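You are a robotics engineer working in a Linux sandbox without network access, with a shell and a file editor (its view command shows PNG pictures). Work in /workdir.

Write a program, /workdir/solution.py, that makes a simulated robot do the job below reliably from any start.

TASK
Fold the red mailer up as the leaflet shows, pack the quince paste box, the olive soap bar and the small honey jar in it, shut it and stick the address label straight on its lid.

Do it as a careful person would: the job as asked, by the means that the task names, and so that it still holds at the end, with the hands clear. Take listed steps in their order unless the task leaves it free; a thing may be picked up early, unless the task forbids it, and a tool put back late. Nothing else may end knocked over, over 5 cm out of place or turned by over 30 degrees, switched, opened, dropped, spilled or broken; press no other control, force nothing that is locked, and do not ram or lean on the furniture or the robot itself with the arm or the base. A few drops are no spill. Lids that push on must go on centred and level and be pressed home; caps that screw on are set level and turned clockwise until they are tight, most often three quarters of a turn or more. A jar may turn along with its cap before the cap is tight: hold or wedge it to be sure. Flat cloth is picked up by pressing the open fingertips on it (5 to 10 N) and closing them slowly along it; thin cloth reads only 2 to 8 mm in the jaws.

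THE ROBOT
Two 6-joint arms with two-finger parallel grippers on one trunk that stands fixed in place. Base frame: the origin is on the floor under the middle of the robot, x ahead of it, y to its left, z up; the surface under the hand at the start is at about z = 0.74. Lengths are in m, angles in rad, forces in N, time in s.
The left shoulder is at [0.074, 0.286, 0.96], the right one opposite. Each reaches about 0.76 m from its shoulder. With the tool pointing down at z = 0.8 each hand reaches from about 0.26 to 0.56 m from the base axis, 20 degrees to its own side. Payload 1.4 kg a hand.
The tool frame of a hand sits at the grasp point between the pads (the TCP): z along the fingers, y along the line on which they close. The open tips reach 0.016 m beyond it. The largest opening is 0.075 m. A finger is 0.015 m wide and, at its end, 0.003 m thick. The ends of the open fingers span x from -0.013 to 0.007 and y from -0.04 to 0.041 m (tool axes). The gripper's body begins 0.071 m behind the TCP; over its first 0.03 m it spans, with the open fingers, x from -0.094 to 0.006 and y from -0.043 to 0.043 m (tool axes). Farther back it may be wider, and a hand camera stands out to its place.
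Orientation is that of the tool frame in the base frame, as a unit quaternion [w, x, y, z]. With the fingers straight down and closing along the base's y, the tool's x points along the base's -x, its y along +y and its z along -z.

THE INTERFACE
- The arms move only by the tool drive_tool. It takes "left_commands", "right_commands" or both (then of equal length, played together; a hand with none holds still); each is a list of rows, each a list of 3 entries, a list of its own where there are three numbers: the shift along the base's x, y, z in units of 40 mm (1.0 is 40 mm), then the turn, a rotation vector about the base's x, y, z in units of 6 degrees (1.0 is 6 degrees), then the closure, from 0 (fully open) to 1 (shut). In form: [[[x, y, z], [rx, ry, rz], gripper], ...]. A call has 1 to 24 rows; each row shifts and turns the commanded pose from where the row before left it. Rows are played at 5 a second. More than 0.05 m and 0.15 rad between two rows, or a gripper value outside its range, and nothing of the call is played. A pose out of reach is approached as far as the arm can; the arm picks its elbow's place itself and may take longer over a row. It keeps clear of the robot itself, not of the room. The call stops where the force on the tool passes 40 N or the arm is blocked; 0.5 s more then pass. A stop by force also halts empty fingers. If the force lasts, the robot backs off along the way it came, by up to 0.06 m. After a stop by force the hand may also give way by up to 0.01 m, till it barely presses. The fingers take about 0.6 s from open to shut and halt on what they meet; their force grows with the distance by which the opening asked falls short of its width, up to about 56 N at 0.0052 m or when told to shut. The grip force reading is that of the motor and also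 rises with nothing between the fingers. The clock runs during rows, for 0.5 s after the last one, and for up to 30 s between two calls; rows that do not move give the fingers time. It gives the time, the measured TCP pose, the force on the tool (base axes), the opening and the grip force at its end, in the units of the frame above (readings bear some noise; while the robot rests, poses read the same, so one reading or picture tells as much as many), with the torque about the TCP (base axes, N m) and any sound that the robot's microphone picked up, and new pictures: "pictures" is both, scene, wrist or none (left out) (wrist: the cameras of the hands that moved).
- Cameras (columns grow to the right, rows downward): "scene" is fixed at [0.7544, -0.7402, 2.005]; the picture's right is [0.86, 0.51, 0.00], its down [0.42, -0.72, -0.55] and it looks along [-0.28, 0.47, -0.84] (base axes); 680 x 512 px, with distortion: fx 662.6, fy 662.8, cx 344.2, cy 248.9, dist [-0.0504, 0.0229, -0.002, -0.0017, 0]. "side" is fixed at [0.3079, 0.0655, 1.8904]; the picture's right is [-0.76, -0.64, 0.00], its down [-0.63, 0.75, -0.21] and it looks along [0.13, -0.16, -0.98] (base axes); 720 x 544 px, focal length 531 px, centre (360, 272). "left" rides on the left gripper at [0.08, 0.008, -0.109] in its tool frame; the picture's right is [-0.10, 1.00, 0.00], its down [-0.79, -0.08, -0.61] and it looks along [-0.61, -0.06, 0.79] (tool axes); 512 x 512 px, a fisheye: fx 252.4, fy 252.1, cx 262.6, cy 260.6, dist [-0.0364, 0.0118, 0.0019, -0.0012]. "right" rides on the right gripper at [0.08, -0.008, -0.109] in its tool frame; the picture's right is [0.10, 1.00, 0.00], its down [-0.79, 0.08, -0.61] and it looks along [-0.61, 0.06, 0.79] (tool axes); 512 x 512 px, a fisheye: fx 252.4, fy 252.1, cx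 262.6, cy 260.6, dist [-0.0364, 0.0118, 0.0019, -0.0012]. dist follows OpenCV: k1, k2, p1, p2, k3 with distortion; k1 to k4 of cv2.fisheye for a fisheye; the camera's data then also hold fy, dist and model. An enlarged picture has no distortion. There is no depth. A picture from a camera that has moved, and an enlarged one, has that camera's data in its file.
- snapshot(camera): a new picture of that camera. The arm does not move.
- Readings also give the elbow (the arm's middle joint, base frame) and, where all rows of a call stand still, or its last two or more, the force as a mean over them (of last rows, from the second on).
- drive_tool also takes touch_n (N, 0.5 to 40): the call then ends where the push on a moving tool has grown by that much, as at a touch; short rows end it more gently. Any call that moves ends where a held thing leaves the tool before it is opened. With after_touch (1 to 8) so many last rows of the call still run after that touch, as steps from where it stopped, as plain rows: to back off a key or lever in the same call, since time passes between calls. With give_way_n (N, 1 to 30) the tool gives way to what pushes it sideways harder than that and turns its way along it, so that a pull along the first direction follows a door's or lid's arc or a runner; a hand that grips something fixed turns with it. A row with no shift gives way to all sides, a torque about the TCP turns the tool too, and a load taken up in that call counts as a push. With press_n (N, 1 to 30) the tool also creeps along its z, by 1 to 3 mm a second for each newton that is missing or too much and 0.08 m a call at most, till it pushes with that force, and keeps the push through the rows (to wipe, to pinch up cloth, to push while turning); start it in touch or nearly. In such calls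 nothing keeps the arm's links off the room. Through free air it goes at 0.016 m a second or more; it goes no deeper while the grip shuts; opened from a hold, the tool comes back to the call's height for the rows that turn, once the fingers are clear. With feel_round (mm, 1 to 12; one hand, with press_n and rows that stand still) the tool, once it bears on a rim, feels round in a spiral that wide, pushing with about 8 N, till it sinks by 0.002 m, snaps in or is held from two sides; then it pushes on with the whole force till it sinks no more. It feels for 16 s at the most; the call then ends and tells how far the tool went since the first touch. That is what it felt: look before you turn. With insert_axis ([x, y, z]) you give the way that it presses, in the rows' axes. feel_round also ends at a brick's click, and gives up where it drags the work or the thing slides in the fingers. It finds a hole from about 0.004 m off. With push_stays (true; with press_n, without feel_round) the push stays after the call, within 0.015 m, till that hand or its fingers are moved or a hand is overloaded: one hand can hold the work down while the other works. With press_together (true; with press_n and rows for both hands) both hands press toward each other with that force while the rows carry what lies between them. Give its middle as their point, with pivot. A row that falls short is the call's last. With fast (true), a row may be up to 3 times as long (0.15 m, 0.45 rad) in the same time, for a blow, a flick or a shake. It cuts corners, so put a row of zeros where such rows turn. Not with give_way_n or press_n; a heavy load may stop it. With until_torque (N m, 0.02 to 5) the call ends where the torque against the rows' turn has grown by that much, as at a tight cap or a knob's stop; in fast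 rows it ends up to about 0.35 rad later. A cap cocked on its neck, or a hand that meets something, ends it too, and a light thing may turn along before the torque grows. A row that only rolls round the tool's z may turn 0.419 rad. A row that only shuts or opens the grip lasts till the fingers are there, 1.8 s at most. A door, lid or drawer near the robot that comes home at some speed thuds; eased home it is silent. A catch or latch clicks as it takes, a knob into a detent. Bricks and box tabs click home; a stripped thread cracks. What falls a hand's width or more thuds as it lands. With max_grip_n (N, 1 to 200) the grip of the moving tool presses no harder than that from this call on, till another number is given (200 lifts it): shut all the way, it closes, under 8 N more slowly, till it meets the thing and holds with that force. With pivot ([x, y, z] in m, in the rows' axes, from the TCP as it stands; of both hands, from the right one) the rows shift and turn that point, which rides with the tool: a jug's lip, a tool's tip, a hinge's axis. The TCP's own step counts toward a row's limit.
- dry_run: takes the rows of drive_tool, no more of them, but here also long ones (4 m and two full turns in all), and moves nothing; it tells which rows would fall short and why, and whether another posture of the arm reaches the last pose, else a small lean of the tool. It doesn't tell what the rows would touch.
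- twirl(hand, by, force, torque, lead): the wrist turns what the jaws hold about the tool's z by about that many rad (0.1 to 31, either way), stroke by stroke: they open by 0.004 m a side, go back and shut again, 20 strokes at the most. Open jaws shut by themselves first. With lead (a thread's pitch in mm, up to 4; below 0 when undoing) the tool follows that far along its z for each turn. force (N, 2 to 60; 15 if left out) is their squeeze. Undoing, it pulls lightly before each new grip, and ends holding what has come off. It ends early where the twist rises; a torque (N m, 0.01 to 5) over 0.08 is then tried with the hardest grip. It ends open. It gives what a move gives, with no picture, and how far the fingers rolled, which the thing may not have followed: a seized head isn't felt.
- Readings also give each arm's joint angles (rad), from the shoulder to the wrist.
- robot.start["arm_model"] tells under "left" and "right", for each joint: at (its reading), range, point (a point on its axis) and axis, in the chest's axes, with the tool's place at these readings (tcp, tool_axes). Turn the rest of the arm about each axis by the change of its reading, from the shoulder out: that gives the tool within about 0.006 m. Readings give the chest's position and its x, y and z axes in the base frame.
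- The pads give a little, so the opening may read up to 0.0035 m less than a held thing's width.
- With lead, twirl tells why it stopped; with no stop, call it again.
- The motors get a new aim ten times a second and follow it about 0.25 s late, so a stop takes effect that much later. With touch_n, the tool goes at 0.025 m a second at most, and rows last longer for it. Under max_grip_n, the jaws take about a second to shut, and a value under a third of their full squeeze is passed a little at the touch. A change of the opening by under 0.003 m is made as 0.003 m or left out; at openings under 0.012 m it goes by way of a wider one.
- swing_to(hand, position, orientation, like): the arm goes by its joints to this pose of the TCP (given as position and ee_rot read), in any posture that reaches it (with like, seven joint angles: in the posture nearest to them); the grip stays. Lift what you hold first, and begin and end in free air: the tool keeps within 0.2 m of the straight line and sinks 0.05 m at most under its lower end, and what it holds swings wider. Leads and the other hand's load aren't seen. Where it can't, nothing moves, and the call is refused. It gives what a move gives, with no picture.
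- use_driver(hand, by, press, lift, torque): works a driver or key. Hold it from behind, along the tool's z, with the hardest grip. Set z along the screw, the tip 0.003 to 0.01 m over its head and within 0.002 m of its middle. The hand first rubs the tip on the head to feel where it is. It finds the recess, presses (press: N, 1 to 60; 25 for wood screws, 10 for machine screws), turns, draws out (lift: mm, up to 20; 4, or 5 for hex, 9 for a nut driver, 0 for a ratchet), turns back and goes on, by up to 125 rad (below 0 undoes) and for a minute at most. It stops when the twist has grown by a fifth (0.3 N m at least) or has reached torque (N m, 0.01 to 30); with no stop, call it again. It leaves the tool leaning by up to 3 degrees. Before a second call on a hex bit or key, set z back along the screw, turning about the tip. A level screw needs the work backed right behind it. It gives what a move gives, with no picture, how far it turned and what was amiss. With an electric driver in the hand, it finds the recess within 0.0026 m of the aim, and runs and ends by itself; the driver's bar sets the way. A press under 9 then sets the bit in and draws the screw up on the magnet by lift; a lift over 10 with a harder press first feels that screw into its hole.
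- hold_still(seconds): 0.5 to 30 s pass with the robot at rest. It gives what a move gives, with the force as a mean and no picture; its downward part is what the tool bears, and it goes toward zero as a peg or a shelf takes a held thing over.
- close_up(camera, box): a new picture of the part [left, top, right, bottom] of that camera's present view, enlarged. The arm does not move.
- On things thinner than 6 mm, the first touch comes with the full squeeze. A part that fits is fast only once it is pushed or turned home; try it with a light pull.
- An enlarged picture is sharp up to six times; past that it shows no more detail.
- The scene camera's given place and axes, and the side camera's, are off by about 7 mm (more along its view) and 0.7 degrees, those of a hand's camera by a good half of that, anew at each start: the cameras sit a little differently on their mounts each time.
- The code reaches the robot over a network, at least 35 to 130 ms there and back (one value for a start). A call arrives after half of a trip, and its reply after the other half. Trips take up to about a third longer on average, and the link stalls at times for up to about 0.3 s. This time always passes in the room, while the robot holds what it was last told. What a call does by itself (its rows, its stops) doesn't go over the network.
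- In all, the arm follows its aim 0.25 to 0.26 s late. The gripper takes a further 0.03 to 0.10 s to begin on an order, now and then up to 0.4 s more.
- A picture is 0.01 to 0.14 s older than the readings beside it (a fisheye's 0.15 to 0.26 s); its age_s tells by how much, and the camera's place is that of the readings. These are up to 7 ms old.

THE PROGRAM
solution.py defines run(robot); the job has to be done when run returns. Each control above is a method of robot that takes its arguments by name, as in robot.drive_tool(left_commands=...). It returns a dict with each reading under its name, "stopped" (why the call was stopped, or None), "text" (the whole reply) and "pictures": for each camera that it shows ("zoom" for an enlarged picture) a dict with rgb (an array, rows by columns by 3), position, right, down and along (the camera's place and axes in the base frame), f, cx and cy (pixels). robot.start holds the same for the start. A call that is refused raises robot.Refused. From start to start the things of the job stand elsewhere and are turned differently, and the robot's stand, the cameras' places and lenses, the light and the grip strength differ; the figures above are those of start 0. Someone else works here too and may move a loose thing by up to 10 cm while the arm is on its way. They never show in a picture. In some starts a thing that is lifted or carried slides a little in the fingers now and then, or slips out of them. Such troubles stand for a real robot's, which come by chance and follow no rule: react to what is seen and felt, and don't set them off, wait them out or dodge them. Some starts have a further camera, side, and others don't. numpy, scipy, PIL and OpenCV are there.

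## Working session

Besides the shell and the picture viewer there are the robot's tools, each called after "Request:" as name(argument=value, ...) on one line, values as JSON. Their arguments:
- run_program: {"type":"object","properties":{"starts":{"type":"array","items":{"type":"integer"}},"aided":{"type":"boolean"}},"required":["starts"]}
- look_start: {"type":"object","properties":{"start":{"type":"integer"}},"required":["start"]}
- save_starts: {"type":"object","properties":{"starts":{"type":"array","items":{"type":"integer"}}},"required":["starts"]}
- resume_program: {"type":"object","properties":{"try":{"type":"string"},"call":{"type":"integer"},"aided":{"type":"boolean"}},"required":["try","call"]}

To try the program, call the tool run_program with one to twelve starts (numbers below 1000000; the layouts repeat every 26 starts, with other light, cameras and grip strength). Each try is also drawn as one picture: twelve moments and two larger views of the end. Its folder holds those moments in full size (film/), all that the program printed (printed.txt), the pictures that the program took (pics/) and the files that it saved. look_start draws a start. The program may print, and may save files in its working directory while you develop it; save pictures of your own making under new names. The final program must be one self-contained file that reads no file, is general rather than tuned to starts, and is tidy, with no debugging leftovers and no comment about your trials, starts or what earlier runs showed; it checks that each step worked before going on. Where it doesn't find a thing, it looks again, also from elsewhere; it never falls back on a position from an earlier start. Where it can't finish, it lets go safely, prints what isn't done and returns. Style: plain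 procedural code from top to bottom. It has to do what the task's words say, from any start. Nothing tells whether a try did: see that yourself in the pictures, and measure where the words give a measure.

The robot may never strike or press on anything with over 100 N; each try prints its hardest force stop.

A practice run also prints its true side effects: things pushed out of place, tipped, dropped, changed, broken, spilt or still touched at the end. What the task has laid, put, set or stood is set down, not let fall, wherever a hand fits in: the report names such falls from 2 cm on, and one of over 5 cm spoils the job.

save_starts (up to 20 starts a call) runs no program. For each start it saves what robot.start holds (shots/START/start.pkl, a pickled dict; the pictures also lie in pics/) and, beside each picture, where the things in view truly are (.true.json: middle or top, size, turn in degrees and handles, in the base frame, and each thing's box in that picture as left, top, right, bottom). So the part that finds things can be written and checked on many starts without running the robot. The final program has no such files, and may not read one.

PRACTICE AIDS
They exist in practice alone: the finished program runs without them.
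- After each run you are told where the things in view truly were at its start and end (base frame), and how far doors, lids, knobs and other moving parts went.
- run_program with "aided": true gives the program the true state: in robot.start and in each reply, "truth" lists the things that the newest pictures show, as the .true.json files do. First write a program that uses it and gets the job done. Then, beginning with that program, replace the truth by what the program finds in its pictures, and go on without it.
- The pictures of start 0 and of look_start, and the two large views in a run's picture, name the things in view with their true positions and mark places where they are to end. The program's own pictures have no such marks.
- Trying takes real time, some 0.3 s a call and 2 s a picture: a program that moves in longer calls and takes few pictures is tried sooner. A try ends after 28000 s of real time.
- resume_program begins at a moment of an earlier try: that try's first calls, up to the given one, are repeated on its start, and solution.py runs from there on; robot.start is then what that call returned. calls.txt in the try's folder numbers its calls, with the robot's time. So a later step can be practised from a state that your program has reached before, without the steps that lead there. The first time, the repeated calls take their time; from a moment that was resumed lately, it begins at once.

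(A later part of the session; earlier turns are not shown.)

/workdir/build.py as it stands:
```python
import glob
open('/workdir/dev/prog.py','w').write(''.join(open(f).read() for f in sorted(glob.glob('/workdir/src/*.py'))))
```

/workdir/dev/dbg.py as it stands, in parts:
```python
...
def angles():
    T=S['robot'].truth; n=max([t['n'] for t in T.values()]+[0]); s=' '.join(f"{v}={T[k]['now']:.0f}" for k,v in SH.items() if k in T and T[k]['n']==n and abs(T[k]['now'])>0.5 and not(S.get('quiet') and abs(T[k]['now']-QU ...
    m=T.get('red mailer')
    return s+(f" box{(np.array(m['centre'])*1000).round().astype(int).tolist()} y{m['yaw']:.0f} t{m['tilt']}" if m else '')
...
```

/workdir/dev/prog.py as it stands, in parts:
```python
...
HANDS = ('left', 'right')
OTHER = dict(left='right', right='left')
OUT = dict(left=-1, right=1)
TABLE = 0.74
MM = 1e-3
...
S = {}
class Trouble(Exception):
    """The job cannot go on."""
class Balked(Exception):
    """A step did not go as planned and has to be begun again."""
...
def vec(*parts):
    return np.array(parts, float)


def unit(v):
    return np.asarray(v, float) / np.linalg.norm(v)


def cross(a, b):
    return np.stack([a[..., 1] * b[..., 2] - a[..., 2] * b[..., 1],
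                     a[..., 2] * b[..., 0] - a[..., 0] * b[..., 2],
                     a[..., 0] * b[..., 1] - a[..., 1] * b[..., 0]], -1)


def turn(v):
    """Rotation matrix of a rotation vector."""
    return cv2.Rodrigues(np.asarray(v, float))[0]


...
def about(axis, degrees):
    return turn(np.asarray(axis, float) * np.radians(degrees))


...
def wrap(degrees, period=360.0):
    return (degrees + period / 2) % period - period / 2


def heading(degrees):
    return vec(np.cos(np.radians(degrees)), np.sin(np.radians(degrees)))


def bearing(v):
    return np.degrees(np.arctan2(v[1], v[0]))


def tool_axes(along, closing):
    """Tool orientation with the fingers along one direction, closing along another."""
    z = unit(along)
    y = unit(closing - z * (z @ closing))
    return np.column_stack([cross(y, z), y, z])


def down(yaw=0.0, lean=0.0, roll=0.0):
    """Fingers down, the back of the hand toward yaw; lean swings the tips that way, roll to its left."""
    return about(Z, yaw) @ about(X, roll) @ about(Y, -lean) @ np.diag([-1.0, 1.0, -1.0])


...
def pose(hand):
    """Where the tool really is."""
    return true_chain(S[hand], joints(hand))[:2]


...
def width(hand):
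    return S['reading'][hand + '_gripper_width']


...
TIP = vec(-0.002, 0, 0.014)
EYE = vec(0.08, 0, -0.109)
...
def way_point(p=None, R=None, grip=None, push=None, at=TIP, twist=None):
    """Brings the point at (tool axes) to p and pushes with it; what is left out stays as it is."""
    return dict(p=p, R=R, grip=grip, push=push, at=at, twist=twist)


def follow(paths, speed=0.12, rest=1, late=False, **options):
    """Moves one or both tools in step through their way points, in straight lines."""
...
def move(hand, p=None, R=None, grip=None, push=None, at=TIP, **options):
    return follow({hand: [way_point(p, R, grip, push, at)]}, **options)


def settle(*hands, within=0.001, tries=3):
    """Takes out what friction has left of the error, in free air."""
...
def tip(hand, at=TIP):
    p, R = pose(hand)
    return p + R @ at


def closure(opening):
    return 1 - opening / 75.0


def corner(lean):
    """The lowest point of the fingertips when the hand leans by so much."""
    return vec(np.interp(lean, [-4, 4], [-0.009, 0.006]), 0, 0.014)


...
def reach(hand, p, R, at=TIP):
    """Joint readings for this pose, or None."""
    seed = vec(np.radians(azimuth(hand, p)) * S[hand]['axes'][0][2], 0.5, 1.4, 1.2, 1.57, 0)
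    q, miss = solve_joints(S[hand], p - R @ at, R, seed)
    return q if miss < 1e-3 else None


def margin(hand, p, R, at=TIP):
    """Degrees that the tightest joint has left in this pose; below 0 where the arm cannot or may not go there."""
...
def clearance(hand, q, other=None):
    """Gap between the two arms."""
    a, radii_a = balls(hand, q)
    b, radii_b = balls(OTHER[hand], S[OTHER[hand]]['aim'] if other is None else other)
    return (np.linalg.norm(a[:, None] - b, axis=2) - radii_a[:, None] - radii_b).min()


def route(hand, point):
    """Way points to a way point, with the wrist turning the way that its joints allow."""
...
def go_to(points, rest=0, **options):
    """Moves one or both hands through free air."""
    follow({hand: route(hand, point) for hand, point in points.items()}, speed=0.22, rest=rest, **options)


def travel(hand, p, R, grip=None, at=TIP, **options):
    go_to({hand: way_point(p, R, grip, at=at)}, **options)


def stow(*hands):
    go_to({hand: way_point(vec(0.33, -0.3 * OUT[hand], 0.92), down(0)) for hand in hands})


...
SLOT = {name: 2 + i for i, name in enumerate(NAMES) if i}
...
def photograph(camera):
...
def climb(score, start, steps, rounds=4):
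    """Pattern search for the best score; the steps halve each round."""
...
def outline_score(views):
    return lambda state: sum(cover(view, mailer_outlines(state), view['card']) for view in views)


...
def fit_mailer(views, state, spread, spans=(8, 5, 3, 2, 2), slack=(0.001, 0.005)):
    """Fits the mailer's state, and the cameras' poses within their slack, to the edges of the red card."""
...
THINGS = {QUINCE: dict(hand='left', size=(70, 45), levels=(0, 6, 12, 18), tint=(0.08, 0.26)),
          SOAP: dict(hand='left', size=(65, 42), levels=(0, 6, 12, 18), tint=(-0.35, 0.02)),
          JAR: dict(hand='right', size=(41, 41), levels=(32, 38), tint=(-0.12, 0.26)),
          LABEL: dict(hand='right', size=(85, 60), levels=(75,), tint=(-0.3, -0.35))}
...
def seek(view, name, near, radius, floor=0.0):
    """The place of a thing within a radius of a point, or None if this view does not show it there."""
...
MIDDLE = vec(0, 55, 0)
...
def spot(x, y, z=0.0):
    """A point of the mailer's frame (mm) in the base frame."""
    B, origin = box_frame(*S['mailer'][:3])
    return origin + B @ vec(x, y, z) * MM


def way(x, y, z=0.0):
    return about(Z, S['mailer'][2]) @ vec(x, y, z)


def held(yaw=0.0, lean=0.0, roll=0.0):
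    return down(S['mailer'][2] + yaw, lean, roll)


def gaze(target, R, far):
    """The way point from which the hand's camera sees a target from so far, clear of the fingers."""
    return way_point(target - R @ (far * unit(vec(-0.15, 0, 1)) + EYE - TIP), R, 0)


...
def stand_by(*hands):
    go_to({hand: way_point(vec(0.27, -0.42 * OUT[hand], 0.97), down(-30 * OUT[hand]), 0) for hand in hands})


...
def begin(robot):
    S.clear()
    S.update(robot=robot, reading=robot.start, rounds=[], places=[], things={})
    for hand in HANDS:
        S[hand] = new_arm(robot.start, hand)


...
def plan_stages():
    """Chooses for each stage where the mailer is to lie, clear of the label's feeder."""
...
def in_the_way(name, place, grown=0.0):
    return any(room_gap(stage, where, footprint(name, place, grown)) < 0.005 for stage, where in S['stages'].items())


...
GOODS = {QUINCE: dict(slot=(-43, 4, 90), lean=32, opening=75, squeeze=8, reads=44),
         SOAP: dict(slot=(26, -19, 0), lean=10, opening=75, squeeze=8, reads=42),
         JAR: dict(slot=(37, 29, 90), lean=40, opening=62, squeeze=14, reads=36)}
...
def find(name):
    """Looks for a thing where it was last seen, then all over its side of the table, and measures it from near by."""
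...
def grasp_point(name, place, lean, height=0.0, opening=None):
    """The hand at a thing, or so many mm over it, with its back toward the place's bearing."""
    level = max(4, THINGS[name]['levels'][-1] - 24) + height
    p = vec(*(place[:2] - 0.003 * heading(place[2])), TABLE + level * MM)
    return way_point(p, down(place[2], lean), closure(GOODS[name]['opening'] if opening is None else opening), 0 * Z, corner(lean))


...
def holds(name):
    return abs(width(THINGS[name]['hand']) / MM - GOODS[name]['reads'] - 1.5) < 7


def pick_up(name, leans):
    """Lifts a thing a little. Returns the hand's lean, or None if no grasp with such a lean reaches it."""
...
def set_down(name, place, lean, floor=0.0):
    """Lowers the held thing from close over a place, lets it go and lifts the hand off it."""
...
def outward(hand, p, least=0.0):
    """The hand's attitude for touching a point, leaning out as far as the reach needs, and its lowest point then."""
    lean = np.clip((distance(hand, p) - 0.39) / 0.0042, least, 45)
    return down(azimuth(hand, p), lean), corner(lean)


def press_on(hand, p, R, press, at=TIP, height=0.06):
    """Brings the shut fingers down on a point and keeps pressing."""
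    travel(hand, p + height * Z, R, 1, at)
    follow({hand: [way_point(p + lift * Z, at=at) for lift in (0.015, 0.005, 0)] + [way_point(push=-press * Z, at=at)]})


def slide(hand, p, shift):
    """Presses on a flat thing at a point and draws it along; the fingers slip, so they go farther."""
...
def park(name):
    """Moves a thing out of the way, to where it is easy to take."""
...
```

```bash
cd /workdir; cat > src/e_fold.py <<'EOF'


# ---------------------------------------------------------------- keeping track of the mailer

def angle(name):
    return S['mailer'][SLOT[name]]


def lookout(hand):
    """The way point from which a hand looks at the mailer, clear of the other arm."""
    R, middle = down(35 * OUT[hand], 25), spot(*MIDDLE / 2)
    for aside in 0.2, 0.24, 0.28, 0.32:
        eye = vec(np.clip(middle[0] - 0.17, 0.22, 0.33), np.clip(middle[1], -0.05, 0.15) - aside * OUT[hand], 1.09)
        point = way_point(eye - R @ (EYE - TIP), R, 0)
        if not S['holder'] or clearance(hand, reach(hand, point['p'], R)) > 0.05:
            break
    return point


def search_mailer(views, state, slots, wide):
    """The state whose outline suits the views best; the creases in these slots may have any angle."""
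    outline = outline_score(views)
    score = lambda trial: outline(trial) - len(views) * np.abs(trial - state)[3:].sum() / 2
    steps = np.r_[0.02, 0.02, 5, [8.0 * (slot in slots) for slot in SLOT.values()]]
    shifts = [(x, y, yaw) for x in (-0.07, 0, 0.07) for y in (-0.07, 0, 0.07) for yaw in (-25, 0, 25)] if wide else [(0, 0, 0)]
    best = max((climb(score, np.r_[state[:3] + shift, state[3:]], steps[:3].tolist() + [0] * len(SLOT), 1) for shift in shifts),
               key=lambda result: result[1])[0]
    for slot in slots:
        best = max((np.r_[best[:slot], trial, best[slot + 1:]] for trial in np.r_[best[slot], -45:125:15]), key=score)
    return climb(score, best, steps, 3)[0]


def measure_mailer(views, state, slots, wide=False):
    spread = np.r_[0.01, 0.01, 3, [10 if slot in slots else 4 if abs(state[slot]) > 3 else 0.5 for slot in SLOT.values()]]
    return fit_mailer(views, search_mailer(views, state, slots, wide), spread)


def observe(expected=None):
    """Looks at the mailer with the free hands. expected tells the creases that were worked on, and their likely angles."""
    hands, state = [hand for hand in HANDS if hand != S['holder']], S['mailer'].copy()
    slots = [SLOT[name] for name in expected or {}]
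    state[slots] = list((expected or {}).values())
    for wide in False, True, True:
        go_to({hand: lookout(hand) for hand in hands}, rest=2)
        fit = measure_mailer([photograph(hand) for hand in hands], state, slots, wide)
        stow(*hands)
        if fit['fitting'] > 40 * len(hands) and fit['share'] > 0.55:
            S['mailer'] = fit['state']
            return
        slots = [slot for slot in SLOT.values() if abs(state[slot]) > 3 or slot in slots] if wide else slots
    raise Trouble('the mailer is not in the shape that it should have')


def back_off():
    """Lets go, draws the hands back the way that they point and puts them away."""
    S['holder'] = None
    for hand in HANDS:
        p, R = tip(hand), pose(hand)[1]
        opening = min(75, width(hand) / MM + 15 * (width(hand) > 0.001))
        follow({hand: [way_point(p, R, closure(opening), 0 * Z)]}, rest=3, max_grip_n=200)
        for point in p - 0.06 * R[:, 2], vec(*(p - 0.08 * R[:, 2])[:2], 1.0):
            if p[2] < 0.99 and margin(hand, point, R) > 1:
                move(hand, point, rest=0)
    stow(*HANDS)


def persist(what, done, step, *arguments, tries=4):
    """Repeats a step till it shows to be done."""
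    for _ in range(tries):
        if done():
            return
        try:
            step(*arguments)
        except Balked:
            back_off()
            observe({name: angle(name) for name in SLOT})
    if not done():
        raise Trouble(what)


# ---------------------------------------------------------------- laying the flat blank ready

# Points of the blank's rim (mm) at which a finger can push it round, with the way into the card there.
CATCHES = [((205, -56.2), (0, 1)), ((128, 158), (-0.82, 0.57)), ((82, 266), (-1, 0)), ((-140, 113), (0.48, -0.87)),
           ((-205, 56.2), (0, -1)), ((-151.5, -90), (1, 0)), ((112, -121), (0, 1))]


def stroke(hand, pivot, holder, point, inward, spin):
    """As much of the way of a finger that pushes the blank round a pivot as its arm can go."""
    path = []
    for degrees in np.linspace(0, spin, int(abs(spin) / 7) + 2) if (point - 0.015 * inward)[0] > 0.345 else ():
        p, push = pivot + about(Z, degrees) @ (point - 0.005 * inward - pivot), about(Z, degrees) @ inward
        R, at = outward(hand, p)
        q = reach(hand, p + 0.01 * Z, R, at)
        if p[0] < 0.27 or q is None or clearance(hand, q, holder) < 0.025 or push @ R[:, 0] < -0.5:
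            break
        path.append((p + 0.002 * Z, R, push, degrees))
    return path


def turn_blank(spin):
    """One hand pins the blank's middle while the other pushes its rim round."""
    hand, pivot, mirror = 'left' if spin > 0 else 'right', spot(*MIDDLE), vec(np.sign(spin), 1, 1)
    R, at = outward(OTHER[hand], pivot, 30)
    holder = reach(OTHER[hand], pivot, R, at)
    path = max((stroke(hand, pivot, holder, spot(*vec(*point, 0) * mirror), way(*vec(*inward, 0) * mirror), spin)
                for point, inward in CATCHES), key=len)
    if len(path) < 2:
        raise Trouble('the blank cannot be turned')
    press_on(OTHER[hand], pivot + 0.003 * Z, R, 4, at)
    start = path[0][0] - 0.012 * path[0][2]
    travel(hand, start + 0.06 * Z, path[0][1], 1)
    follow({hand: [way_point(start + 0.008 * Z), way_point(start, push=-2 * Z)]}, speed=0.1)
    follow({hand: [way_point(p, R, push=2 * push - 2 * Z) for p, R, push, _ in path]}, speed=0.1)
    end, _, push, degrees = path[-1]
    follow({hand: [way_point(tip(hand) - 0.01 * push + 0.01 * Z, push=0 * Z), way_point(end + 0.07 * Z)],
            OTHER[hand]: [way_point(push=0 * Z, at=at), way_point(pivot + 0.07 * Z, at=at)]}, speed=0.15, rest=0)
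    S['mailer'][2] += degrees
    S['mailer'][:2] += (pivot - spot(*MIDDLE))[:2]


def blank_offset():
    """How far the blank's middle has to move, and how far the blank has to turn."""
    return vec(*S['stages']['flat'], TABLE) + MIDDLE * MM - spot(*MIDDLE), wrap(-S['mailer'][2])


def blank_ready():
    shift, spin = blank_offset()
    return np.linalg.norm(shift) < 0.015 and abs(spin) < 5


def move_blank():
    shift, spin = blank_offset()
    if np.linalg.norm(shift) > 0.03 or abs(spin) < 5:
        shift *= min(1, 0.12 / np.linalg.norm(shift))
        slide('left' if spot(*MIDDLE)[1] + shift[1] / 2 > 0 else 'right', spot(*MIDDLE) + 0.003 * Z, shift)
        S['mailer'][:2] += shift[:2]
    else:
        turn_blank(spin)
    observe()


# ---------------------------------------------------------------- the front and back walls

def lift_edge(hand, hinge, out, length, R):
    """Gives a flat flap a first bend: one finger pins its crease, the other takes its edge and rolls it up."""
    side, axis, opening = np.sign(R[:, 1] @ out), cross(out, Z), length + 0.01
    inner = corner(np.degrees(np.arcsin(-R[2, 0]))) - side * (opening / 2 + 0.0015) * Y
    pin = hinge - 0.0065 * out + 0.003 * Z
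    travel(hand, pin + 0.05 * Z, about(axis, -2.3) @ R, closure(opening / MM), inner)
    move(hand, pin + 0.008 * Z, at=inner, speed=0.1)
    settle(hand)
    follow({hand: [way_point(pin, at=inner), way_point(push=-20 * Z, at=inner + side * 0.008 * Y)]}, speed=0.04)
    inner = inner + side * 0.0025 * Y
    move(hand, pin, grip=1, at=inner, rest=3, max_grip_n=9)
    caught = width(hand) > length - 0.012
    if caught:
        follow({hand: [way_point(pin, about(axis, degrees) @ R, push=-20 * Z, at=inner) for degrees in (10, 25, 38)]})
        caught = width(hand) > length - 0.012
        follow({hand: [way_point(pin, about(axis, 16) @ R, push=-20 * Z, at=inner)]}, speed=0.15, rest=0)
    move(hand, pin + 0.002 * Z, push=0 * Z, at=inner)
    follow({hand: [way_point(grip=0, at=inner), way_point(pin + 0.02 * Z, at=inner), way_point(pin + 0.06 * Z, R, at=inner)]},
           max_grip_n=200, rest=0)
    return caught


def on_wall(end, x, radius, degrees, roll, moment=0.0):
    """The fingers on the outside of the back (end 1) or front (end -1) wall, so far from its crease."""
    c, s = heading(degrees)
    p = spot(x, end * (61.5 + radius * c + 4.5 * s), max(4, 1.5 + radius * s - 4.5 * c))
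    return way_point(p, held(0, 0, -end * roll), 1, way(0, -end * s, c) * moment / (radius * MM))


def overbend(hand, end, x, roll, top):
    """Presses a wall far past upright and keeps it there, so that it springs back to upright."""
    degrees = top - 6
    for _ in range(6):
        follow({hand: [on_wall(end, x, 52, degrees, roll, 0.75)]}, speed=0.08, rest=5)
        off = tip(hand) - spot(x, end * 61.5, 1.5)
        now = bearing((off @ way(0, end), off[2])) + np.degrees(0.0045 / np.hypot(off @ way(0, end), off[2]))
        degrees = min(degrees + 0.7 * max(0, top - now % 360), top + 25)


def under_tuck(back, lid, tuck, depth, roll, push=0.0):
    """The fingers under the tuck flap, so far in from its edge, with the creases up to there at these angles."""
    normal = heading(back + lid + tuck + 90)
    y, z = (61.5, 1.5) + 63 * heading(back) + 119.7 * heading(back + lid) + (55.7 - depth) * heading(back + lid + tuck) - 4.5 * normal
    return way_point(spot(0, y, max(z, 4)), held(0, 0, -roll), 1, way(0, *normal) * push)


def bend_tuck_and_front():
    expected = {}
    if angle('front') < 8:
        expected['front'] = 16 * lift_edge('right', spot(-30, -61.5), way(0, -1), 0.063, held(0, 22))
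        stow('right')
    if angle('tuck') < 8:
        expected['tuck'] = 14 * lift_edge('left', spot(0, 244.3), way(0, 1), 0.0557, held(0))
    observe(expected)


def raise_back_wall():
    """The right hand holds the base; the left lifts the lid by the tuck flap, then gets at the wall under it."""
    if angle('back') < 8:
        persist('the flaps do not come off the table', lambda: min(angle('tuck'), angle('front')) > 8, bend_tuck_and_front)
    wall = lambda *values: on_wall(1, 0, *values)
    press_on('right', spot(0, -42, 5), held(0, 0, 52), 16)
    travel('left', spot(0, 315, 50), held(0, 0, -45), 1)
    follow({'left': [wall(250, 3, 45)]}, speed=0.15, rest=0)
    follow({'left': [wall(248, 0, 45), wall(230, 0, 45)]}, speed=0.05, rest=0)
    follow({'left': [under_tuck(*values) for values in ((5, 5, 20, 14, 52, 0.5), (15, 13, 22, 28, 60, 1), (35, 28, 20, 28, 60, 1.5),
                                                        (55, 43, 20, 28, 60, 2), (68, 53, 20, 28, 55, 2))]})
    follow({'left': [under_tuck(55, 43, 20, 28, 60), under_tuck(35, 28, 20, 28, 65), under_tuck(20, 15, 18, 28, 65),
                     wall(130, 16, 65)]}, speed=0.2, rest=0)
    follow({'left': [wall(52, *values) for values in ((18, 65), (40, 65, 0.15), (65, 60, 0.25), (90, 50, 0.35), (110, 42, 0.5),
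                                                      (130, 35, 0.6))]}, speed=0.1, rest=0)
    overbend('left', 1, 0, 30, 166)
    follow({'left': [wall(52, 115, 40), wall(52, 90, 50), wall(52, 60, 60), wall(100, 40, 60),
                     way_point(spot(-40, 220, 110), held(0, 10, -45))]}, speed=0.15, rest=0)
    follow({'right': [way_point(push=0 * Z), way_point(spot(0, -42, 35)), way_point(spot(0, -110, 100))]}, rest=0)
    stow(*HANDS)
    observe({'back': 97, 'lid': -7, 'left back ear': -43, 'right back ear': -43})


def round_the_lid():
    """The left hand's way from behind the upright lid to over the base."""
    return [way_point(spot(-150, 170, 210), held(0, 25, -10), 1), way_point(spot(-150, -25, 210), held(0, 25, 10)),
            way_point(spot(-50, -25, 110))]


def raise_front_wall():
    if angle('front') < 8:
        return bend_tuck_and_front()
    wall = lambda *values: on_wall(-1, 25, *values)
    follow({'left': round_the_lid() + [way_point(spot(-50, -20, 70))]}, speed=0.22, rest=0)
    press_on('left', spot(-50, 20, 3), held(0, 25, 12), 16, corner(25), 0.027)
    travel('right', spot(25, -140, 50), held(0, 0, 45), 1)
    follow({'right': [wall(75, 10, 45)]}, speed=0.15, rest=0)
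    follow({'right': [wall(73, 0, 45), wall(54, 0, 45)]}, speed=0.05, rest=0)
    follow({'right': [wall(52, *values) for values in ((20, 50, 0.1), (40, 55, 0.15), (65, 55, 0.25), (90, 55, 0.3), (110, 55, 0.4),
                                                       (130, 55, 0.45))]}, speed=0.1, rest=0)
    overbend('right', -1, 25, 50, 170)
    follow({'right': [wall(52, 120, 50), wall(52, 90, 50), wall(60, 60, 45), wall(100, 60, 45)]}, speed=0.15, rest=0)
    follow({'left': [way_point(push=0 * Z), way_point(spot(-50, 10, 25))] + round_the_lid()[::-1]}, speed=0.18, rest=0)
    stow(*HANDS)
    observe({'front': 96, 'left front ear': -44, 'right front ear': -44})


def lies_at(stage):
    return np.linalg.norm(S['mailer'][:2] - S['stages'][stage]) < 0.016 and abs(wrap(S['mailer'][2] + 90)) < 7


def carry(stage):
    """Takes the mailer by its front wall and slides it to its place for a stage, with the lid away from the robot."""
    let_go_of_base()
    on_front = lambda z, opening: way_point(spot(0, -61.5 - 31.5 * heading(angle('front'))[0], z), held(0, 15), closure(opening))
    if wrap(S['mailer'][2]) > -45:
        follow({'left': round_the_lid()}, speed=0.22, rest=0)
    go_to({'left': on_front(100, 40)})
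    follow({'left': [on_front(33, 40)]}, speed=0.1)
    settle('left')
    move('left', grip=1, max_grip_n=15, rest=3)
    if not 0.0012 < width('left') < 0.007:
        raise Balked('the front wall is not in the fingers')
    start, path = S['mailer'][:3].copy(), []
    change = vec(*S['stages'][stage] - start[:2], wrap(-90 - start[2]))
    S['mailer'][SLOT['front']] = 90
    for share in np.linspace(0, 1, 10)[1:]:
        S['mailer'][:3] = start + share * change
        path.append(on_front(33, 0))
    follow({'left': path}, speed=0.12)
    settle('left')
    follow({'left': [on_front(33, 30)]}, max_grip_n=200)
    follow({'left': [on_front(120, 30)]}, rest=0)
    observe()


# ---------------------------------------------------------------- the ears and the side walls
# s is measured from the mailer's middle out to the side of the hand in question.

def at_side(hand, s, y, z):
    return spot(OUT[hand] * s, y, z)


def side_way(hand, v):
    return way(OUT[hand] * v[0], v[1], v[2])


def mirrored(hand, yaw=0, lean=0, roll=0):
    return held(90 + OUT[hand] * yaw, lean, OUT[hand] * roll)


def on_base(hand, z, press=0.0, s=52, y=-4):
    return way_point(at_side(hand, s, y, z), mirrored(hand, -18, 30, 7), 1, -press * Z, corner(30))


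def let_go_of_base():
    hand, S['holder'] = S['holder'], None
    if hand:
        follow({hand: [on_base(hand, 5), on_base(hand, 40, y=-8), on_base(hand, 110, s=62, y=-20), on_base(hand, 130, s=170, y=-25)]},
               speed=0.15, rest=0)
        stow(hand)


def hold_base(hand):
    """Presses the base to the table with this hand, and sees where that has left the mailer."""
    if S['holder'] != hand:
        if S['holder']:
            let_go_of_base()
            observe()
        go_to({hand: on_base(hand, 110, s=62, y=-20)})
        follow({hand: [on_base(hand, 40, y=-8), on_base(hand, 12), on_base(hand, 5), on_base(hand, 5, 20)]})
        S['holder'] = hand
        observe()


def bend_inner_wall(hand):
    let_go_of_base()
    caught = lift_edge(hand, at_side(hand, 168, -5, 0), way(OUT[hand], 0), 0.0603, mirrored(hand, 0, 30))
    travel(hand, at_side(hand, 200, -20, 120), mirrored(hand, 0, 20, 10), 1)
    observe({hand + ' inner': 14 * caught})


def on_ear(hand, end, degrees, attitude, push=0.0, off=0.0):
    """The fingers on the outside of a back (end 1) or front (end -1) ear that is turned in by so much."""
    c, s = heading(np.clip(angle('back' if end > 0 else 'front'), 80, 90))
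    up, inward = vec(0, end * c, s), vec(0, -end * s, c)
    c, s = heading(degrees)
    normal = inward * c - X * s
    p = vec(95, end * 61.5, 1.5) + 25 * up + 37 * (X * c + inward * s) - (off + 6) * normal
    return way_point(at_side(hand, *p), mirrored(hand, *attitude), 1, side_way(hand, normal) * push)


def ears_in(hand):
    return min(angle(hand + ' front ear'), angle(hand + ' back ear')) > 65


def fold_ears(hand):
    """Sweeps the ears of one side in, each far past square."""
    hold_base(OTHER[hand])
    front, back = (lambda *values, **options: on_ear(hand, -1, *values, **options),
                   lambda *values, **options: on_ear(hand, 1, *values, **options))
    free = lambda s, y, z, attitude: way_point(at_side(hand, s, y, z), mirrored(hand, *attitude), 1, 0 * Z)
    if angle(hand + ' front ear') <= 65:
        go_to({hand: free(135, -128, 95, (-42, 0, 45))})
        follow({hand: [free(118, -126, 27, (-42, 0, 45)), front(-30, (-45, 0, 45)), front(-5, (-45, 0, 43)),
                       front(25, (-42, 0, 40), 0.3), front(60, (-25, 0, 40), 0.5), front(90, (-15, 3, 42), 1),
                       front(120, (-10, 5, 37), 1), front(150, (-8, 6, 33), 1)]}, rest=12)
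        follow({hand: [front(120, (-10, 5, 37)), front(90, (-12, 5, 42), off=8), free(135, -15, 50, (-8, 8, 42))]}, speed=0.18, rest=0)
    if angle(hand + ' back ear') <= 65:
        go_to({hand: free(175, 0, 70, (-5, 15, 45))})
        follow({hand: [free(185, 126, 70, (-5, 24, 50)), free(120, 125, 28, (-5, 22, 50))]}, speed=0.18, rest=0)
        follow({hand: [back(-30, (-5, 16, 48)), back(-5, (-2, 13, 46)), back(25, (-2, 8, 42), 0.3), back(60, (-12, 3, 42), 0.5),
                       back(90, (-25, 0, 43), 1), back(120, (-40, 3, 42), 1), back(159, (-52, 5, 42), 1)]}, rest=12)
        follow({hand: [back(120, (-40, 0, 42)), back(90, (-25, 0, 45), off=8), free(135, 5, 60, (-20, 5, 42))]}, speed=0.18, rest=0)
    follow({hand: [free(200, 0, 95, (0, 15, 45))]}, speed=0.18, rest=0)
    observe({hand + ' front ear': 92, hand + ' back ear': 85})


def seat_ears(hand):
    """Draws the front and back walls upright by the ears, which stand too high for the side wall otherwise."""
    for end, name, R in (1, 'back', mirrored(hand, 0, 30, 5)), (-1, 'front', mirrored(hand, 0, 15, 12)):
        at = lambda y, z, opening, push=0 * Z: way_point(at_side(hand, 95, end * y, z), R, closure(opening), push)
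        if angle(name) < 86:
            go_to({hand: at(10, 100, 45)})
            follow({hand: [at(30, 65, 45), at(30, 40, 45)]}, speed=0.1, rest=0)
            follow({hand: [at(30, 40, 0)]}, rest=3, max_grip_n=6)
            follow({hand: [at(24, 29, 0, way(0, -end, -4))]}, speed=0.04, rest=10)
            follow({hand: [at(24, 29, 45)]}, speed=0.05, rest=2, max_grip_n=200)
            follow({hand: [at(10, 100, 45)]}, speed=0.15, rest=0)
    observe({name: angle(name) for name in ('front', 'back')})


def fork(hand, s, z, opening, lean, roll, push=(0, 0)):
    """The hand over a side wall, placed by its inner finger."""
    return way_point(at_side(hand, s, -3, z), mirrored(hand, 0, lean, roll), closure(opening), side_way(hand, (push[0], 0, push[1])),
                     corner(lean) + OUT[hand] * opening / 2 * MM * Y)


def on_inner_wall(outer, curl, radius, off):
    """A point (s, z) off the back of the inner wall, and the way to push there; curl is its angle to the outer wall."""
    top, normal = np.interp(curl, (0, 60, 180), (0, 12, 90)), heading(outer + curl + 90)
    return (98.3, 1.5) + 63 * heading(outer) + 6.7 * heading(outer + top) + radius * heading(outer + curl) - off * normal, normal


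def straddle(hand, outer, curl, radius, height):
    """One finger curls the inner wall over while the other keeps the outer wall up."""
    p, normal = on_inner_wall(outer, curl, radius, 2.5)
    gap = (98.3, 1.5) + height * heading(outer) - 3 * heading(outer + 90) - p
    push = (45 + curl) / radius
    support = max(0, (170 - push * (p - (98.3, 1.5)) @ heading(outer + curl)) / height)
    return fork(hand, *p, np.linalg.norm(gap), 25, np.clip(-bearing(gap), 6, 58), push * normal + support * heading(outer + 90))


def roll_side(hand):
    """Gets under the side flap, raises it and rolls the inner wall over the ears."""
    go_to({hand: fork(hand, 250, 50, 0, 15, 45)})
    follow({hand: [fork(hand, 243, 12, 0, 15, 45)]}, speed=0.15, rest=0)
    follow({hand: [fork(hand, 241, 4, 0, 15, 45), fork(hand, 220, 4, 0, 15, 45)]}, speed=0.05, rest=0)
    path = []
    for outer, curl, radius, opening, roll, push in ((8, 20, 48, 0, 50, 0.5), (25, 28, 40, 0, 55, 1.2), (45, 34, 39, 0, 55, 1.2),
                                                     (65, 36, 39, 0, 48, 1.3), (66, 36, 39, 64, 48, 1.3)):
        p, normal = on_inner_wall(outer, curl, radius, 4.5)
        path.append(fork(hand, *p, opening, 25, roll, push * normal))
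    follow({hand: path[:-1]}, rest=0)
    lag = 0 * Z
    for point in path[-1:] + [straddle(hand, *values) for values in ((82, 40, 41, 45), (92, 52, 42, 45), (92, 75, 42, 42), (91, 100, 42, 40),
                                                                     (90, 125, 41, 37), (89, 150, 40, 33), (89, 168, 38, 29))]:
        follow({hand: [{**point, 'p': point['p'] + lag}]}, speed=0.07, late=True)
        lag = np.clip(lag - 0.7 * (tip(hand, point['at']) - point['p']), -0.015, 0.015)


def clicks():
    return sum(line.count('click') for line in S['reading']['text'].split('\n') if line.startswith('heard'))


def lock_side(hand):
    """Pinches the double wall together from its foot up and presses it down. Returns how many tabs were heard to click."""
    on_top = lambda z, opening, press=0: way_point(at_side(hand, 93, 0, z), mirrored(hand, 0, 25), closure(opening), -press * Z, corner(25))
    heard = 0
    follow({hand: [fork(hand, 68, 36, 34, 25, 6), fork(hand, 68, 5, 34, 25, 4, (0, -8))], OTHER[hand]: [on_base(OTHER[hand], 5, 9)]},
           speed=0.05, rest=2)
    for path, options in (([fork(hand, 70, 5, 32, 25, 4), fork(hand, 90, 5, 9, 25, 0), way_point(grip=1)], dict(rest=4)),
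                          ([fork(hand, 87, 5, 16, 25, 0), fork(hand, 87, 22, 16, 25, 0)], {}),
                          ([way_point(grip=1)], dict(rest=4)),
                          ([way_point(push=-16 * Z)], dict(rest=6, max_grip_n=7)),
                          ([way_point(push=0 * Z), way_point(grip=closure(26))], dict(rest=2, max_grip_n=200)),
                          ([on_top(20, 26), on_top(85, 26), on_top(80, 0)], dict(rest=3)),
                          ([on_top(67, 0), on_top(67, 0, 20)], dict(rest=3))):
        follow({hand: path}, speed=0.05, **options)
        heard += clicks()
    follow({hand: [on_top(67, 0), on_top(110, 0)]}, speed=0.1, rest=0)
    travel(hand, at_side(hand, 200, -25, 130), mirrored(hand, 0, 20, 10))
    return heard


def fold_side(hand):
    if angle(hand + ' outer') < 8 and angle(hand + ' inner') < 7:
        return bend_inner_wall(hand)
    if not ears_in(hand):
        return fold_ears(hand)
    hold_base(OTHER[hand])
    for _ in range(2):
        if min(angle('front'), angle('back')) < 84:
            seat_ears(hand)
    roll_side(hand)
    heard = lock_side(hand)
    let_go_of_base()
    observe({hand + ' outer': 90, hand + ' top': 92, hand + ' inner': 88})
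    if heard and angle(hand + ' outer') > 80:
        S['locked'].append(hand)
        for name in 'front', 'back', hand + ' front ear', hand + ' back ear':
            S['mailer'][SLOT[name]] = 90
EOF
cat > src/f_shut.py <<'EOF'


# ---------------------------------------------------------------- packing

def slot_of(name):
    x, y, yaw = GOODS[name]['slot']
    return vec(*spot(x, y)[:2], S['mailer'][2] + yaw)


def look_inside():
    """Notes which of the goods lie in the box."""
    travel('left', at_side('left', 120, -40, 170), held(0, 10), 0)
    go_to({'left': gaze(spot(0, -20), held(0, 10), 0.28)}, rest=2)
    view = photograph('left')
    stow('left')
    S['packed'] = [name for name in GOODS if name not in S['things'] and seek(view, name, slot_of(name), 0.04, 3) is not None]


def pack(name):
    """Carries a thing in from the side, under the height of the lid, and sets it down in its slot."""
    hand, (x, y, _) = THINGS[name]['hand'], GOODS[name]['slot']
    lean = pick_up(name, [GOODS[name]['lean']])
    if lean is None:
        park(name)
        return stow(hand)
    over = lambda p, height, opening=0: grasp_point(name, vec(*p[:2], slot_of(name)[2]), lean, height, opening)
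    gate, rim = at_side(hand, 225, -35, 0), spot(x, min(y, 0) - 10)
    follow({hand: [way_point(tip(hand) + 0.075 * Z)]}, rest=0, carrying=True)
    follow({hand: route(hand, over(gate, 105)) + [over(rim, 105)]}, speed=0.15, rest=0, carrying=True)
    if not holds(name):
        raise Balked(f'the {name} has slipped')
    del S['things'][name]
    follow({hand: [over(slot_of(name), 63), over(slot_of(name), 33)]}, speed=0.08, rest=0, carrying=True)
    set_down(name, slot_of(name), lean, 3)
    follow({hand: [over(rim, 105, 55), over(gate, 105, 55)]}, speed=0.15, rest=0)
    observe()
    look_inside()


# ---------------------------------------------------------------- shutting the lid
# gape is the lid's angle from shut.

HINGE = vec(0, 62.5, 64.5)


def gape():
    return 180 - angle('back') - angle('lid')


def lid_axes(gape):
    """The way along the lid from its hinge, and its inner normal."""
    return vec(0, *heading(180 - gape)), vec(0, *heading(270 - gape))


def wing_axes(gape, wing, up, out):
    """A point of a wing, so far from the lid's hinge and from its own crease; the ways along and out from the crease; its normal."""
    (along, inner), (c, s) = lid_axes(gape), heading(wing)
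    return HINGE + 87 * X + up * along + out * (c * X + s * inner), along, c * X + s * inner, c * inner - s * X


def on_rim(hand, s, z, press=0.0):
    return way_point(at_side(hand, s, -28, z), mirrored(hand, 0, 18, 55), closure(40), -press * Z, corner(18) + OUT[hand] * 0.02 * Y)


def let_go_of_rim():
    hand, S['holder'] = S['holder'], None
    if hand:
        follow({hand: [on_rim(hand, 83, 61), on_rim(hand, 100, 85), on_rim(hand, 170, 110)]}, speed=0.15, rest=0)
        stow(hand)


def hold_rim(hand):
    """Holds the box down with the open jaws astride a side wall."""
    if S['holder'] != hand:
        if S['holder']:
            let_go_of_rim()
            observe()
        go_to({hand: on_rim(hand, 150, 110)})
        follow({hand: [on_rim(hand, 90, 95), on_rim(hand, 86, 66), on_rim(hand, 82, 60), on_rim(hand, 82, 60, 16)]}, speed=0.1)
        S['holder'] = hand
        observe({'lid': angle('lid')})


def on_wing(hand, gape, wing, opening, back=0.0, moment=0.0):
    """The jaws on both faces of a wing, or drawn back from there."""
    p, along, out, normal = wing_axes(gape, wing, 82, 38)
    axis = heading(50) @ (along, out)
    R = tool_axes(side_way(hand, -axis), side_way(hand, normal))
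    R = R @ about(Z, 180 * (R[:, 0] @ side_way(hand, out) < 0))
    return way_point(at_side(hand, *p + back * axis), R, closure(opening), 0 * Z,
                     twist=moment * cross(side_way(hand, out), side_way(hand, normal)))


def pinch(hand, open_point, shut_point):
    follow({hand: [open_point]}, speed=0.1)
    follow({hand: [shut_point]}, rest=3)
    if not 0.001 < width(hand) < 0.007:
        raise Balked('the flap is not in the fingers')


def crease_wing(hand):
    hold_rim(OTHER[hand])
    now = gape(), angle(hand + ' wing')
    go_to({hand: on_wing(hand, *now, 55, 50)})
    pinch(hand, on_wing(hand, *now, 55), on_wing(hand, *now, 0))
    follow({hand: [on_wing(hand, 88, wing, 0, 0, 0.2) for wing in (15, 30, 50, 70, 90, 110, 122, 130) if wing > now[1]]},
           speed=0.18, rest=15)
    follow({hand: [on_wing(hand, 88, wing, 0) for wing in (110, 90, 74)]}, speed=0.18, rest=0)
    follow({hand: [on_wing(hand, 88, 72, 30), on_wing(hand, 88, 70, 30, 50), on_wing(hand, 88, 55, 30, 70)]}, speed=0.15, rest=0)
    observe({hand + ' wing': 72, 'lid': -5})


def on_tuck(gape, tuck, opening, back=0.0, moment=0.0, press=0.0):
    """The right hand's jaws on both faces of the tuck flap, or drawn back from there."""
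    out, normal = lid_axes(gape - tuck)
    axis = heading(38) @ (out, X)
    R = tool_axes(way(*-axis), way(*normal))
    R = R @ about(Z, 180 * (R[:, 0] @ way(*heading(-52) @ (out, X)) > 0))
    return way_point(spot(*HINGE + 119.7 * lid_axes(gape)[0] + 36 * out + 15 * X + back * axis), R, closure(opening), -press * Z,
                     twist=moment * way(1, 0))


def crease_tuck():
    """Bends the tuck flap far over, then brings the lid forward by it."""
    hold_rim('left')
    now = gape(), angle('tuck')
    go_to({'right': on_tuck(*now, 55, 50)})
    pinch('right', on_tuck(*now, 55), on_tuck(*now, 0))
    follow({'right': [on_tuck(gape, tuck, 0, moment=0.25) for gape, tuck in ((98, 25), (101, 45), (105, 68), (110, 90), (116, 110))
                      if tuck > now[1]]}, speed=0.15, rest=15)
    follow({'right': [on_tuck(100, 80, 0), on_tuck(88, 62, 0)]}, speed=0.15, rest=0)
    let_go_of_rim()
    follow({'right': [on_tuck(78, 60, 0, press=2), on_tuck(66, 58, 0, press=4)]}, rest=12)
    follow({'right': [on_tuck(77, 60, 0), on_tuck(78, 60, 40), on_tuck(78, 60, 40, 70)]}, speed=0.15, rest=0)
    stow('right')
    observe({'tuck': 60, 'lid': 7})


def astride_wing(hand, gape, wing, push=0.0, press=0.0, off=0.0, up=0.0):
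    """The open jaws astride the edge between lid and wing: one finger on the lid, the other on the wing."""
    (c, s), (u, v) = heading(np.interp(gape, (25, 80), (10, 60))), heading(np.interp(gape, (40, 80), (44, 55)))
    (p, along, _, normal), inner = wing_axes(gape, wing, 85, 39 * v), lid_axes(gape)[1]
    R = tool_axes(side_way(hand, -c * (v * X - u * inner) - s * along), side_way(hand, u * X + v * inner))
    R = R @ about(Z, 180 * (R[:, 0] @ side_way(hand, along) < 0))
    return way_point(at_side(hand, *p - 1.5 * normal + off * X - up * inner), R, closure(40), side_way(hand, press * inner - push * X),
                     TIP + np.sign(R[:, 1] @ side_way(hand, X)) * 0.02 * Y)


def enter_wings():
    """Both hands squeeze the wings in and bring the lid down till they are well inside the side walls."""
    both = lambda *steps: {hand: [astride_wing(hand, *step) for step in steps] for hand in HANDS}
    start = gape()
    go_to({hand: astride_wing(hand, start, 74, off=45, up=8) for hand in HANDS})
    follow(both((start, 74, 0, 0, 8, 8), (start, 74, 0, 0.3, 2)), speed=0.08)
    follow(both((start, 96, 2.5, 0.5)), speed=0.06, rest=3)
    follow(both(*[(gape, 96, 2.5, 1.5) for gape in np.linspace(start, 45, 4)[1:]]), speed=0.06, rest=3)
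    follow(both((35, 96, 2.5, 2), (24, 94, 2.5, 2.5)), speed=0.06, rest=3)
    follow(both((24, 90, 0, 2.5)), rest=25)
    follow(both((35, 90, 0, 0, 5, 5), (40, 90, 0, 0, 45, 40)), speed=0.1, rest=0)
    S['mailer'][:2] += way(0, -0.02)[:2]
    stow(*HANDS)
    observe({'lid': 38, 'left wing': 87, 'right wing': 87})


def behind_box(y=70, z=52, push=0.0, x=10):
    return way_point(spot(x, y, z), held(180, 50, 5), 1, way(0, -push), corner(38))


def astride_tuck(gape, tuck, out, opening, off=0.0, push=0.0, x=-8):
    """One finger on the tuck flap, pushing toward the lid's hinge, the other over the lid."""
    along, normal = lid_axes(gape - tuck)
    p = HINGE + 119.7 * lid_axes(gape)[0] + out * along - (2 + off) * normal + x * X
    return way_point(spot(*p), held(0, 28, 30), closure(opening), way(*push * unit(HINGE + x * X - p)), corner(28) - opening / 2 * MM * Y)


def on_lid(gape, opening, roll, press=0.0, up=0.0):
    along, inner = lid_axes(gape)
    return way_point(spot(*HINGE + 92 * along - (1.5 + up) * inner - 8 * X), held(0, 28, roll), closure(opening), way(*press * inner),
                     corner(28) + opening / 2 * MM * Y)


def shut_lid():
    """With the right hand behind the box, the left steers the tuck flap in behind the front wall and presses the lid home."""
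    start, tuck, lag = gape(), angle('tuck'), 0 * Z
    go_to({'right': behind_box(100, 100, x=150)})
    follow({'right': [behind_box(90, 70), behind_box(80), behind_box(71)]}, speed=0.1)
    go_to({'left': astride_tuck(start, tuck, 36, 48, 40, x=-140)})
    follow({'left': [astride_tuck(start, tuck, 36, 48, 35), astride_tuck(start, tuck, 36, 48, 8)]})
    stop, origin = behind_box(), S['mailer'][:2].copy()
    for *shape, push in ((start - 4, 66, 37, 48, 0.5), (43, 78, 37, 46, 1.5), (40, 90, 36, 44, 2.5), (38, 101, 35, 41, 3),
                         (35, 111, 33, 38, 3.5), (33, 114, 32, 36, 3.5), (26, 114, 32, 36, 3.5), (20, 113, 32, 36, 3.5),
                         (16, 112, 32, 36, 3.5)):
        point = astride_tuck(*shape, push=push)
        follow({'left': [{**point, 'p': point['p'] + lag}], 'right': [{**stop, 'push': way(0, -push)}]}, speed=0.06)
        lag = np.clip(lag - 0.7 * (tip('left', point['at']) - point['p']), -0.02, 0.02)
        S['mailer'][:2] = origin + (tip('right', stop['at']) - stop['p']) @ way(0, 1) * way(0, 1)[:2]
    follow({'left': [on_lid(16, 40, 20, 2), on_lid(15, 52, 3, 2.5)], 'right': [behind_box(), behind_box(85)]}, speed=0.06)
    follow({'left': [on_lid(8, 60, 3, 4)], 'right': [behind_box(95, 90)]}, speed=0.06)
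    follow({'left': [on_lid(0, 70, 3, 6), on_lid(0, 70, 3, 14)]}, speed=0.06, rest=25)
    follow({'left': [on_lid(0, 70, 3), on_lid(0, 70, 3, 0, 70)], 'right': [behind_box(100, 130, x=100)]}, speed=0.1, rest=0)
    stow(*HANDS)
    observe({'lid': 90, 'tuck': 88})
EOF
cat > src/h_run.py <<'EOF'


# ---------------------------------------------------------------- the job

def clear_the_table():
    for name in THINGS:
        find(name)
        stand_by(THINGS[name]['hand'])
    plan_stages()
    for name in GOODS:
        persist(f'the {name} stays in the way', lambda: not in_the_way(name, S['things'][name]), park, name)
        stow(THINGS[name]['hand'])
    observe()


def raise_walls():
    persist('the blank does not come to lie ready', blank_ready, move_blank, tries=12)
    persist('the back wall does not stand', lambda: angle('back') > 80, raise_back_wall)
    persist('the front wall does not stand', lambda: angle('front') > 80, raise_front_wall)


def turn_in_ears():
    persist('the mailer does not turn round', lambda: lies_at('ears'), carry, 'ears')
    for hand in HANDS:
        persist(f'the {hand} flap does not come off the table', lambda: angle(hand + ' inner') > 7, bend_inner_wall, hand)
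    for hand in 'right', 'left':
        persist(f'the {hand} ears do not stay in', lambda: ears_in(hand), fold_ears, hand)


def lock_sides():
    for hand in HANDS:
        persist(f'the {hand} wall does not lock', lambda: hand in S['locked'], fold_side, hand, tries=5)
        stage = 'wall' if hand == 'left' else 'shut'
        persist('the box does not come to its place', lambda: lies_at(stage), carry, stage)


def pack_goods():
    for name in GOODS:
        persist(f'the {name} is not in the box', lambda: name in S['packed'], pack, name, tries=6)


def shut_box():
    for hand in HANDS:
        persist(f'the {hand} wing does not stay bent', lambda: angle(hand + ' wing') > 55, crease_wing, hand)
    persist('the tuck flap does not stay bent', lambda: angle('tuck') > 45, crease_tuck)
    persist('the wings do not go in', lambda: gape() < 62, enter_wings)
    persist('the lid does not shut', lambda: gape() < 5, shut_lid)
EOF
sed -i 's/rounds=\[\], places=\[\], things={})/rounds=[], places=[], things={}, holder=None, locked=[], packed=[])/' src/c_flat.py
python3 build.py; python3 -c "
import sys; sys.path.insert(0,'dev'); import prog" ; python3 -m pyflakes dev/prog.py 2>&1 | head
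```

```text
python3.13: No module named pyflakes
```

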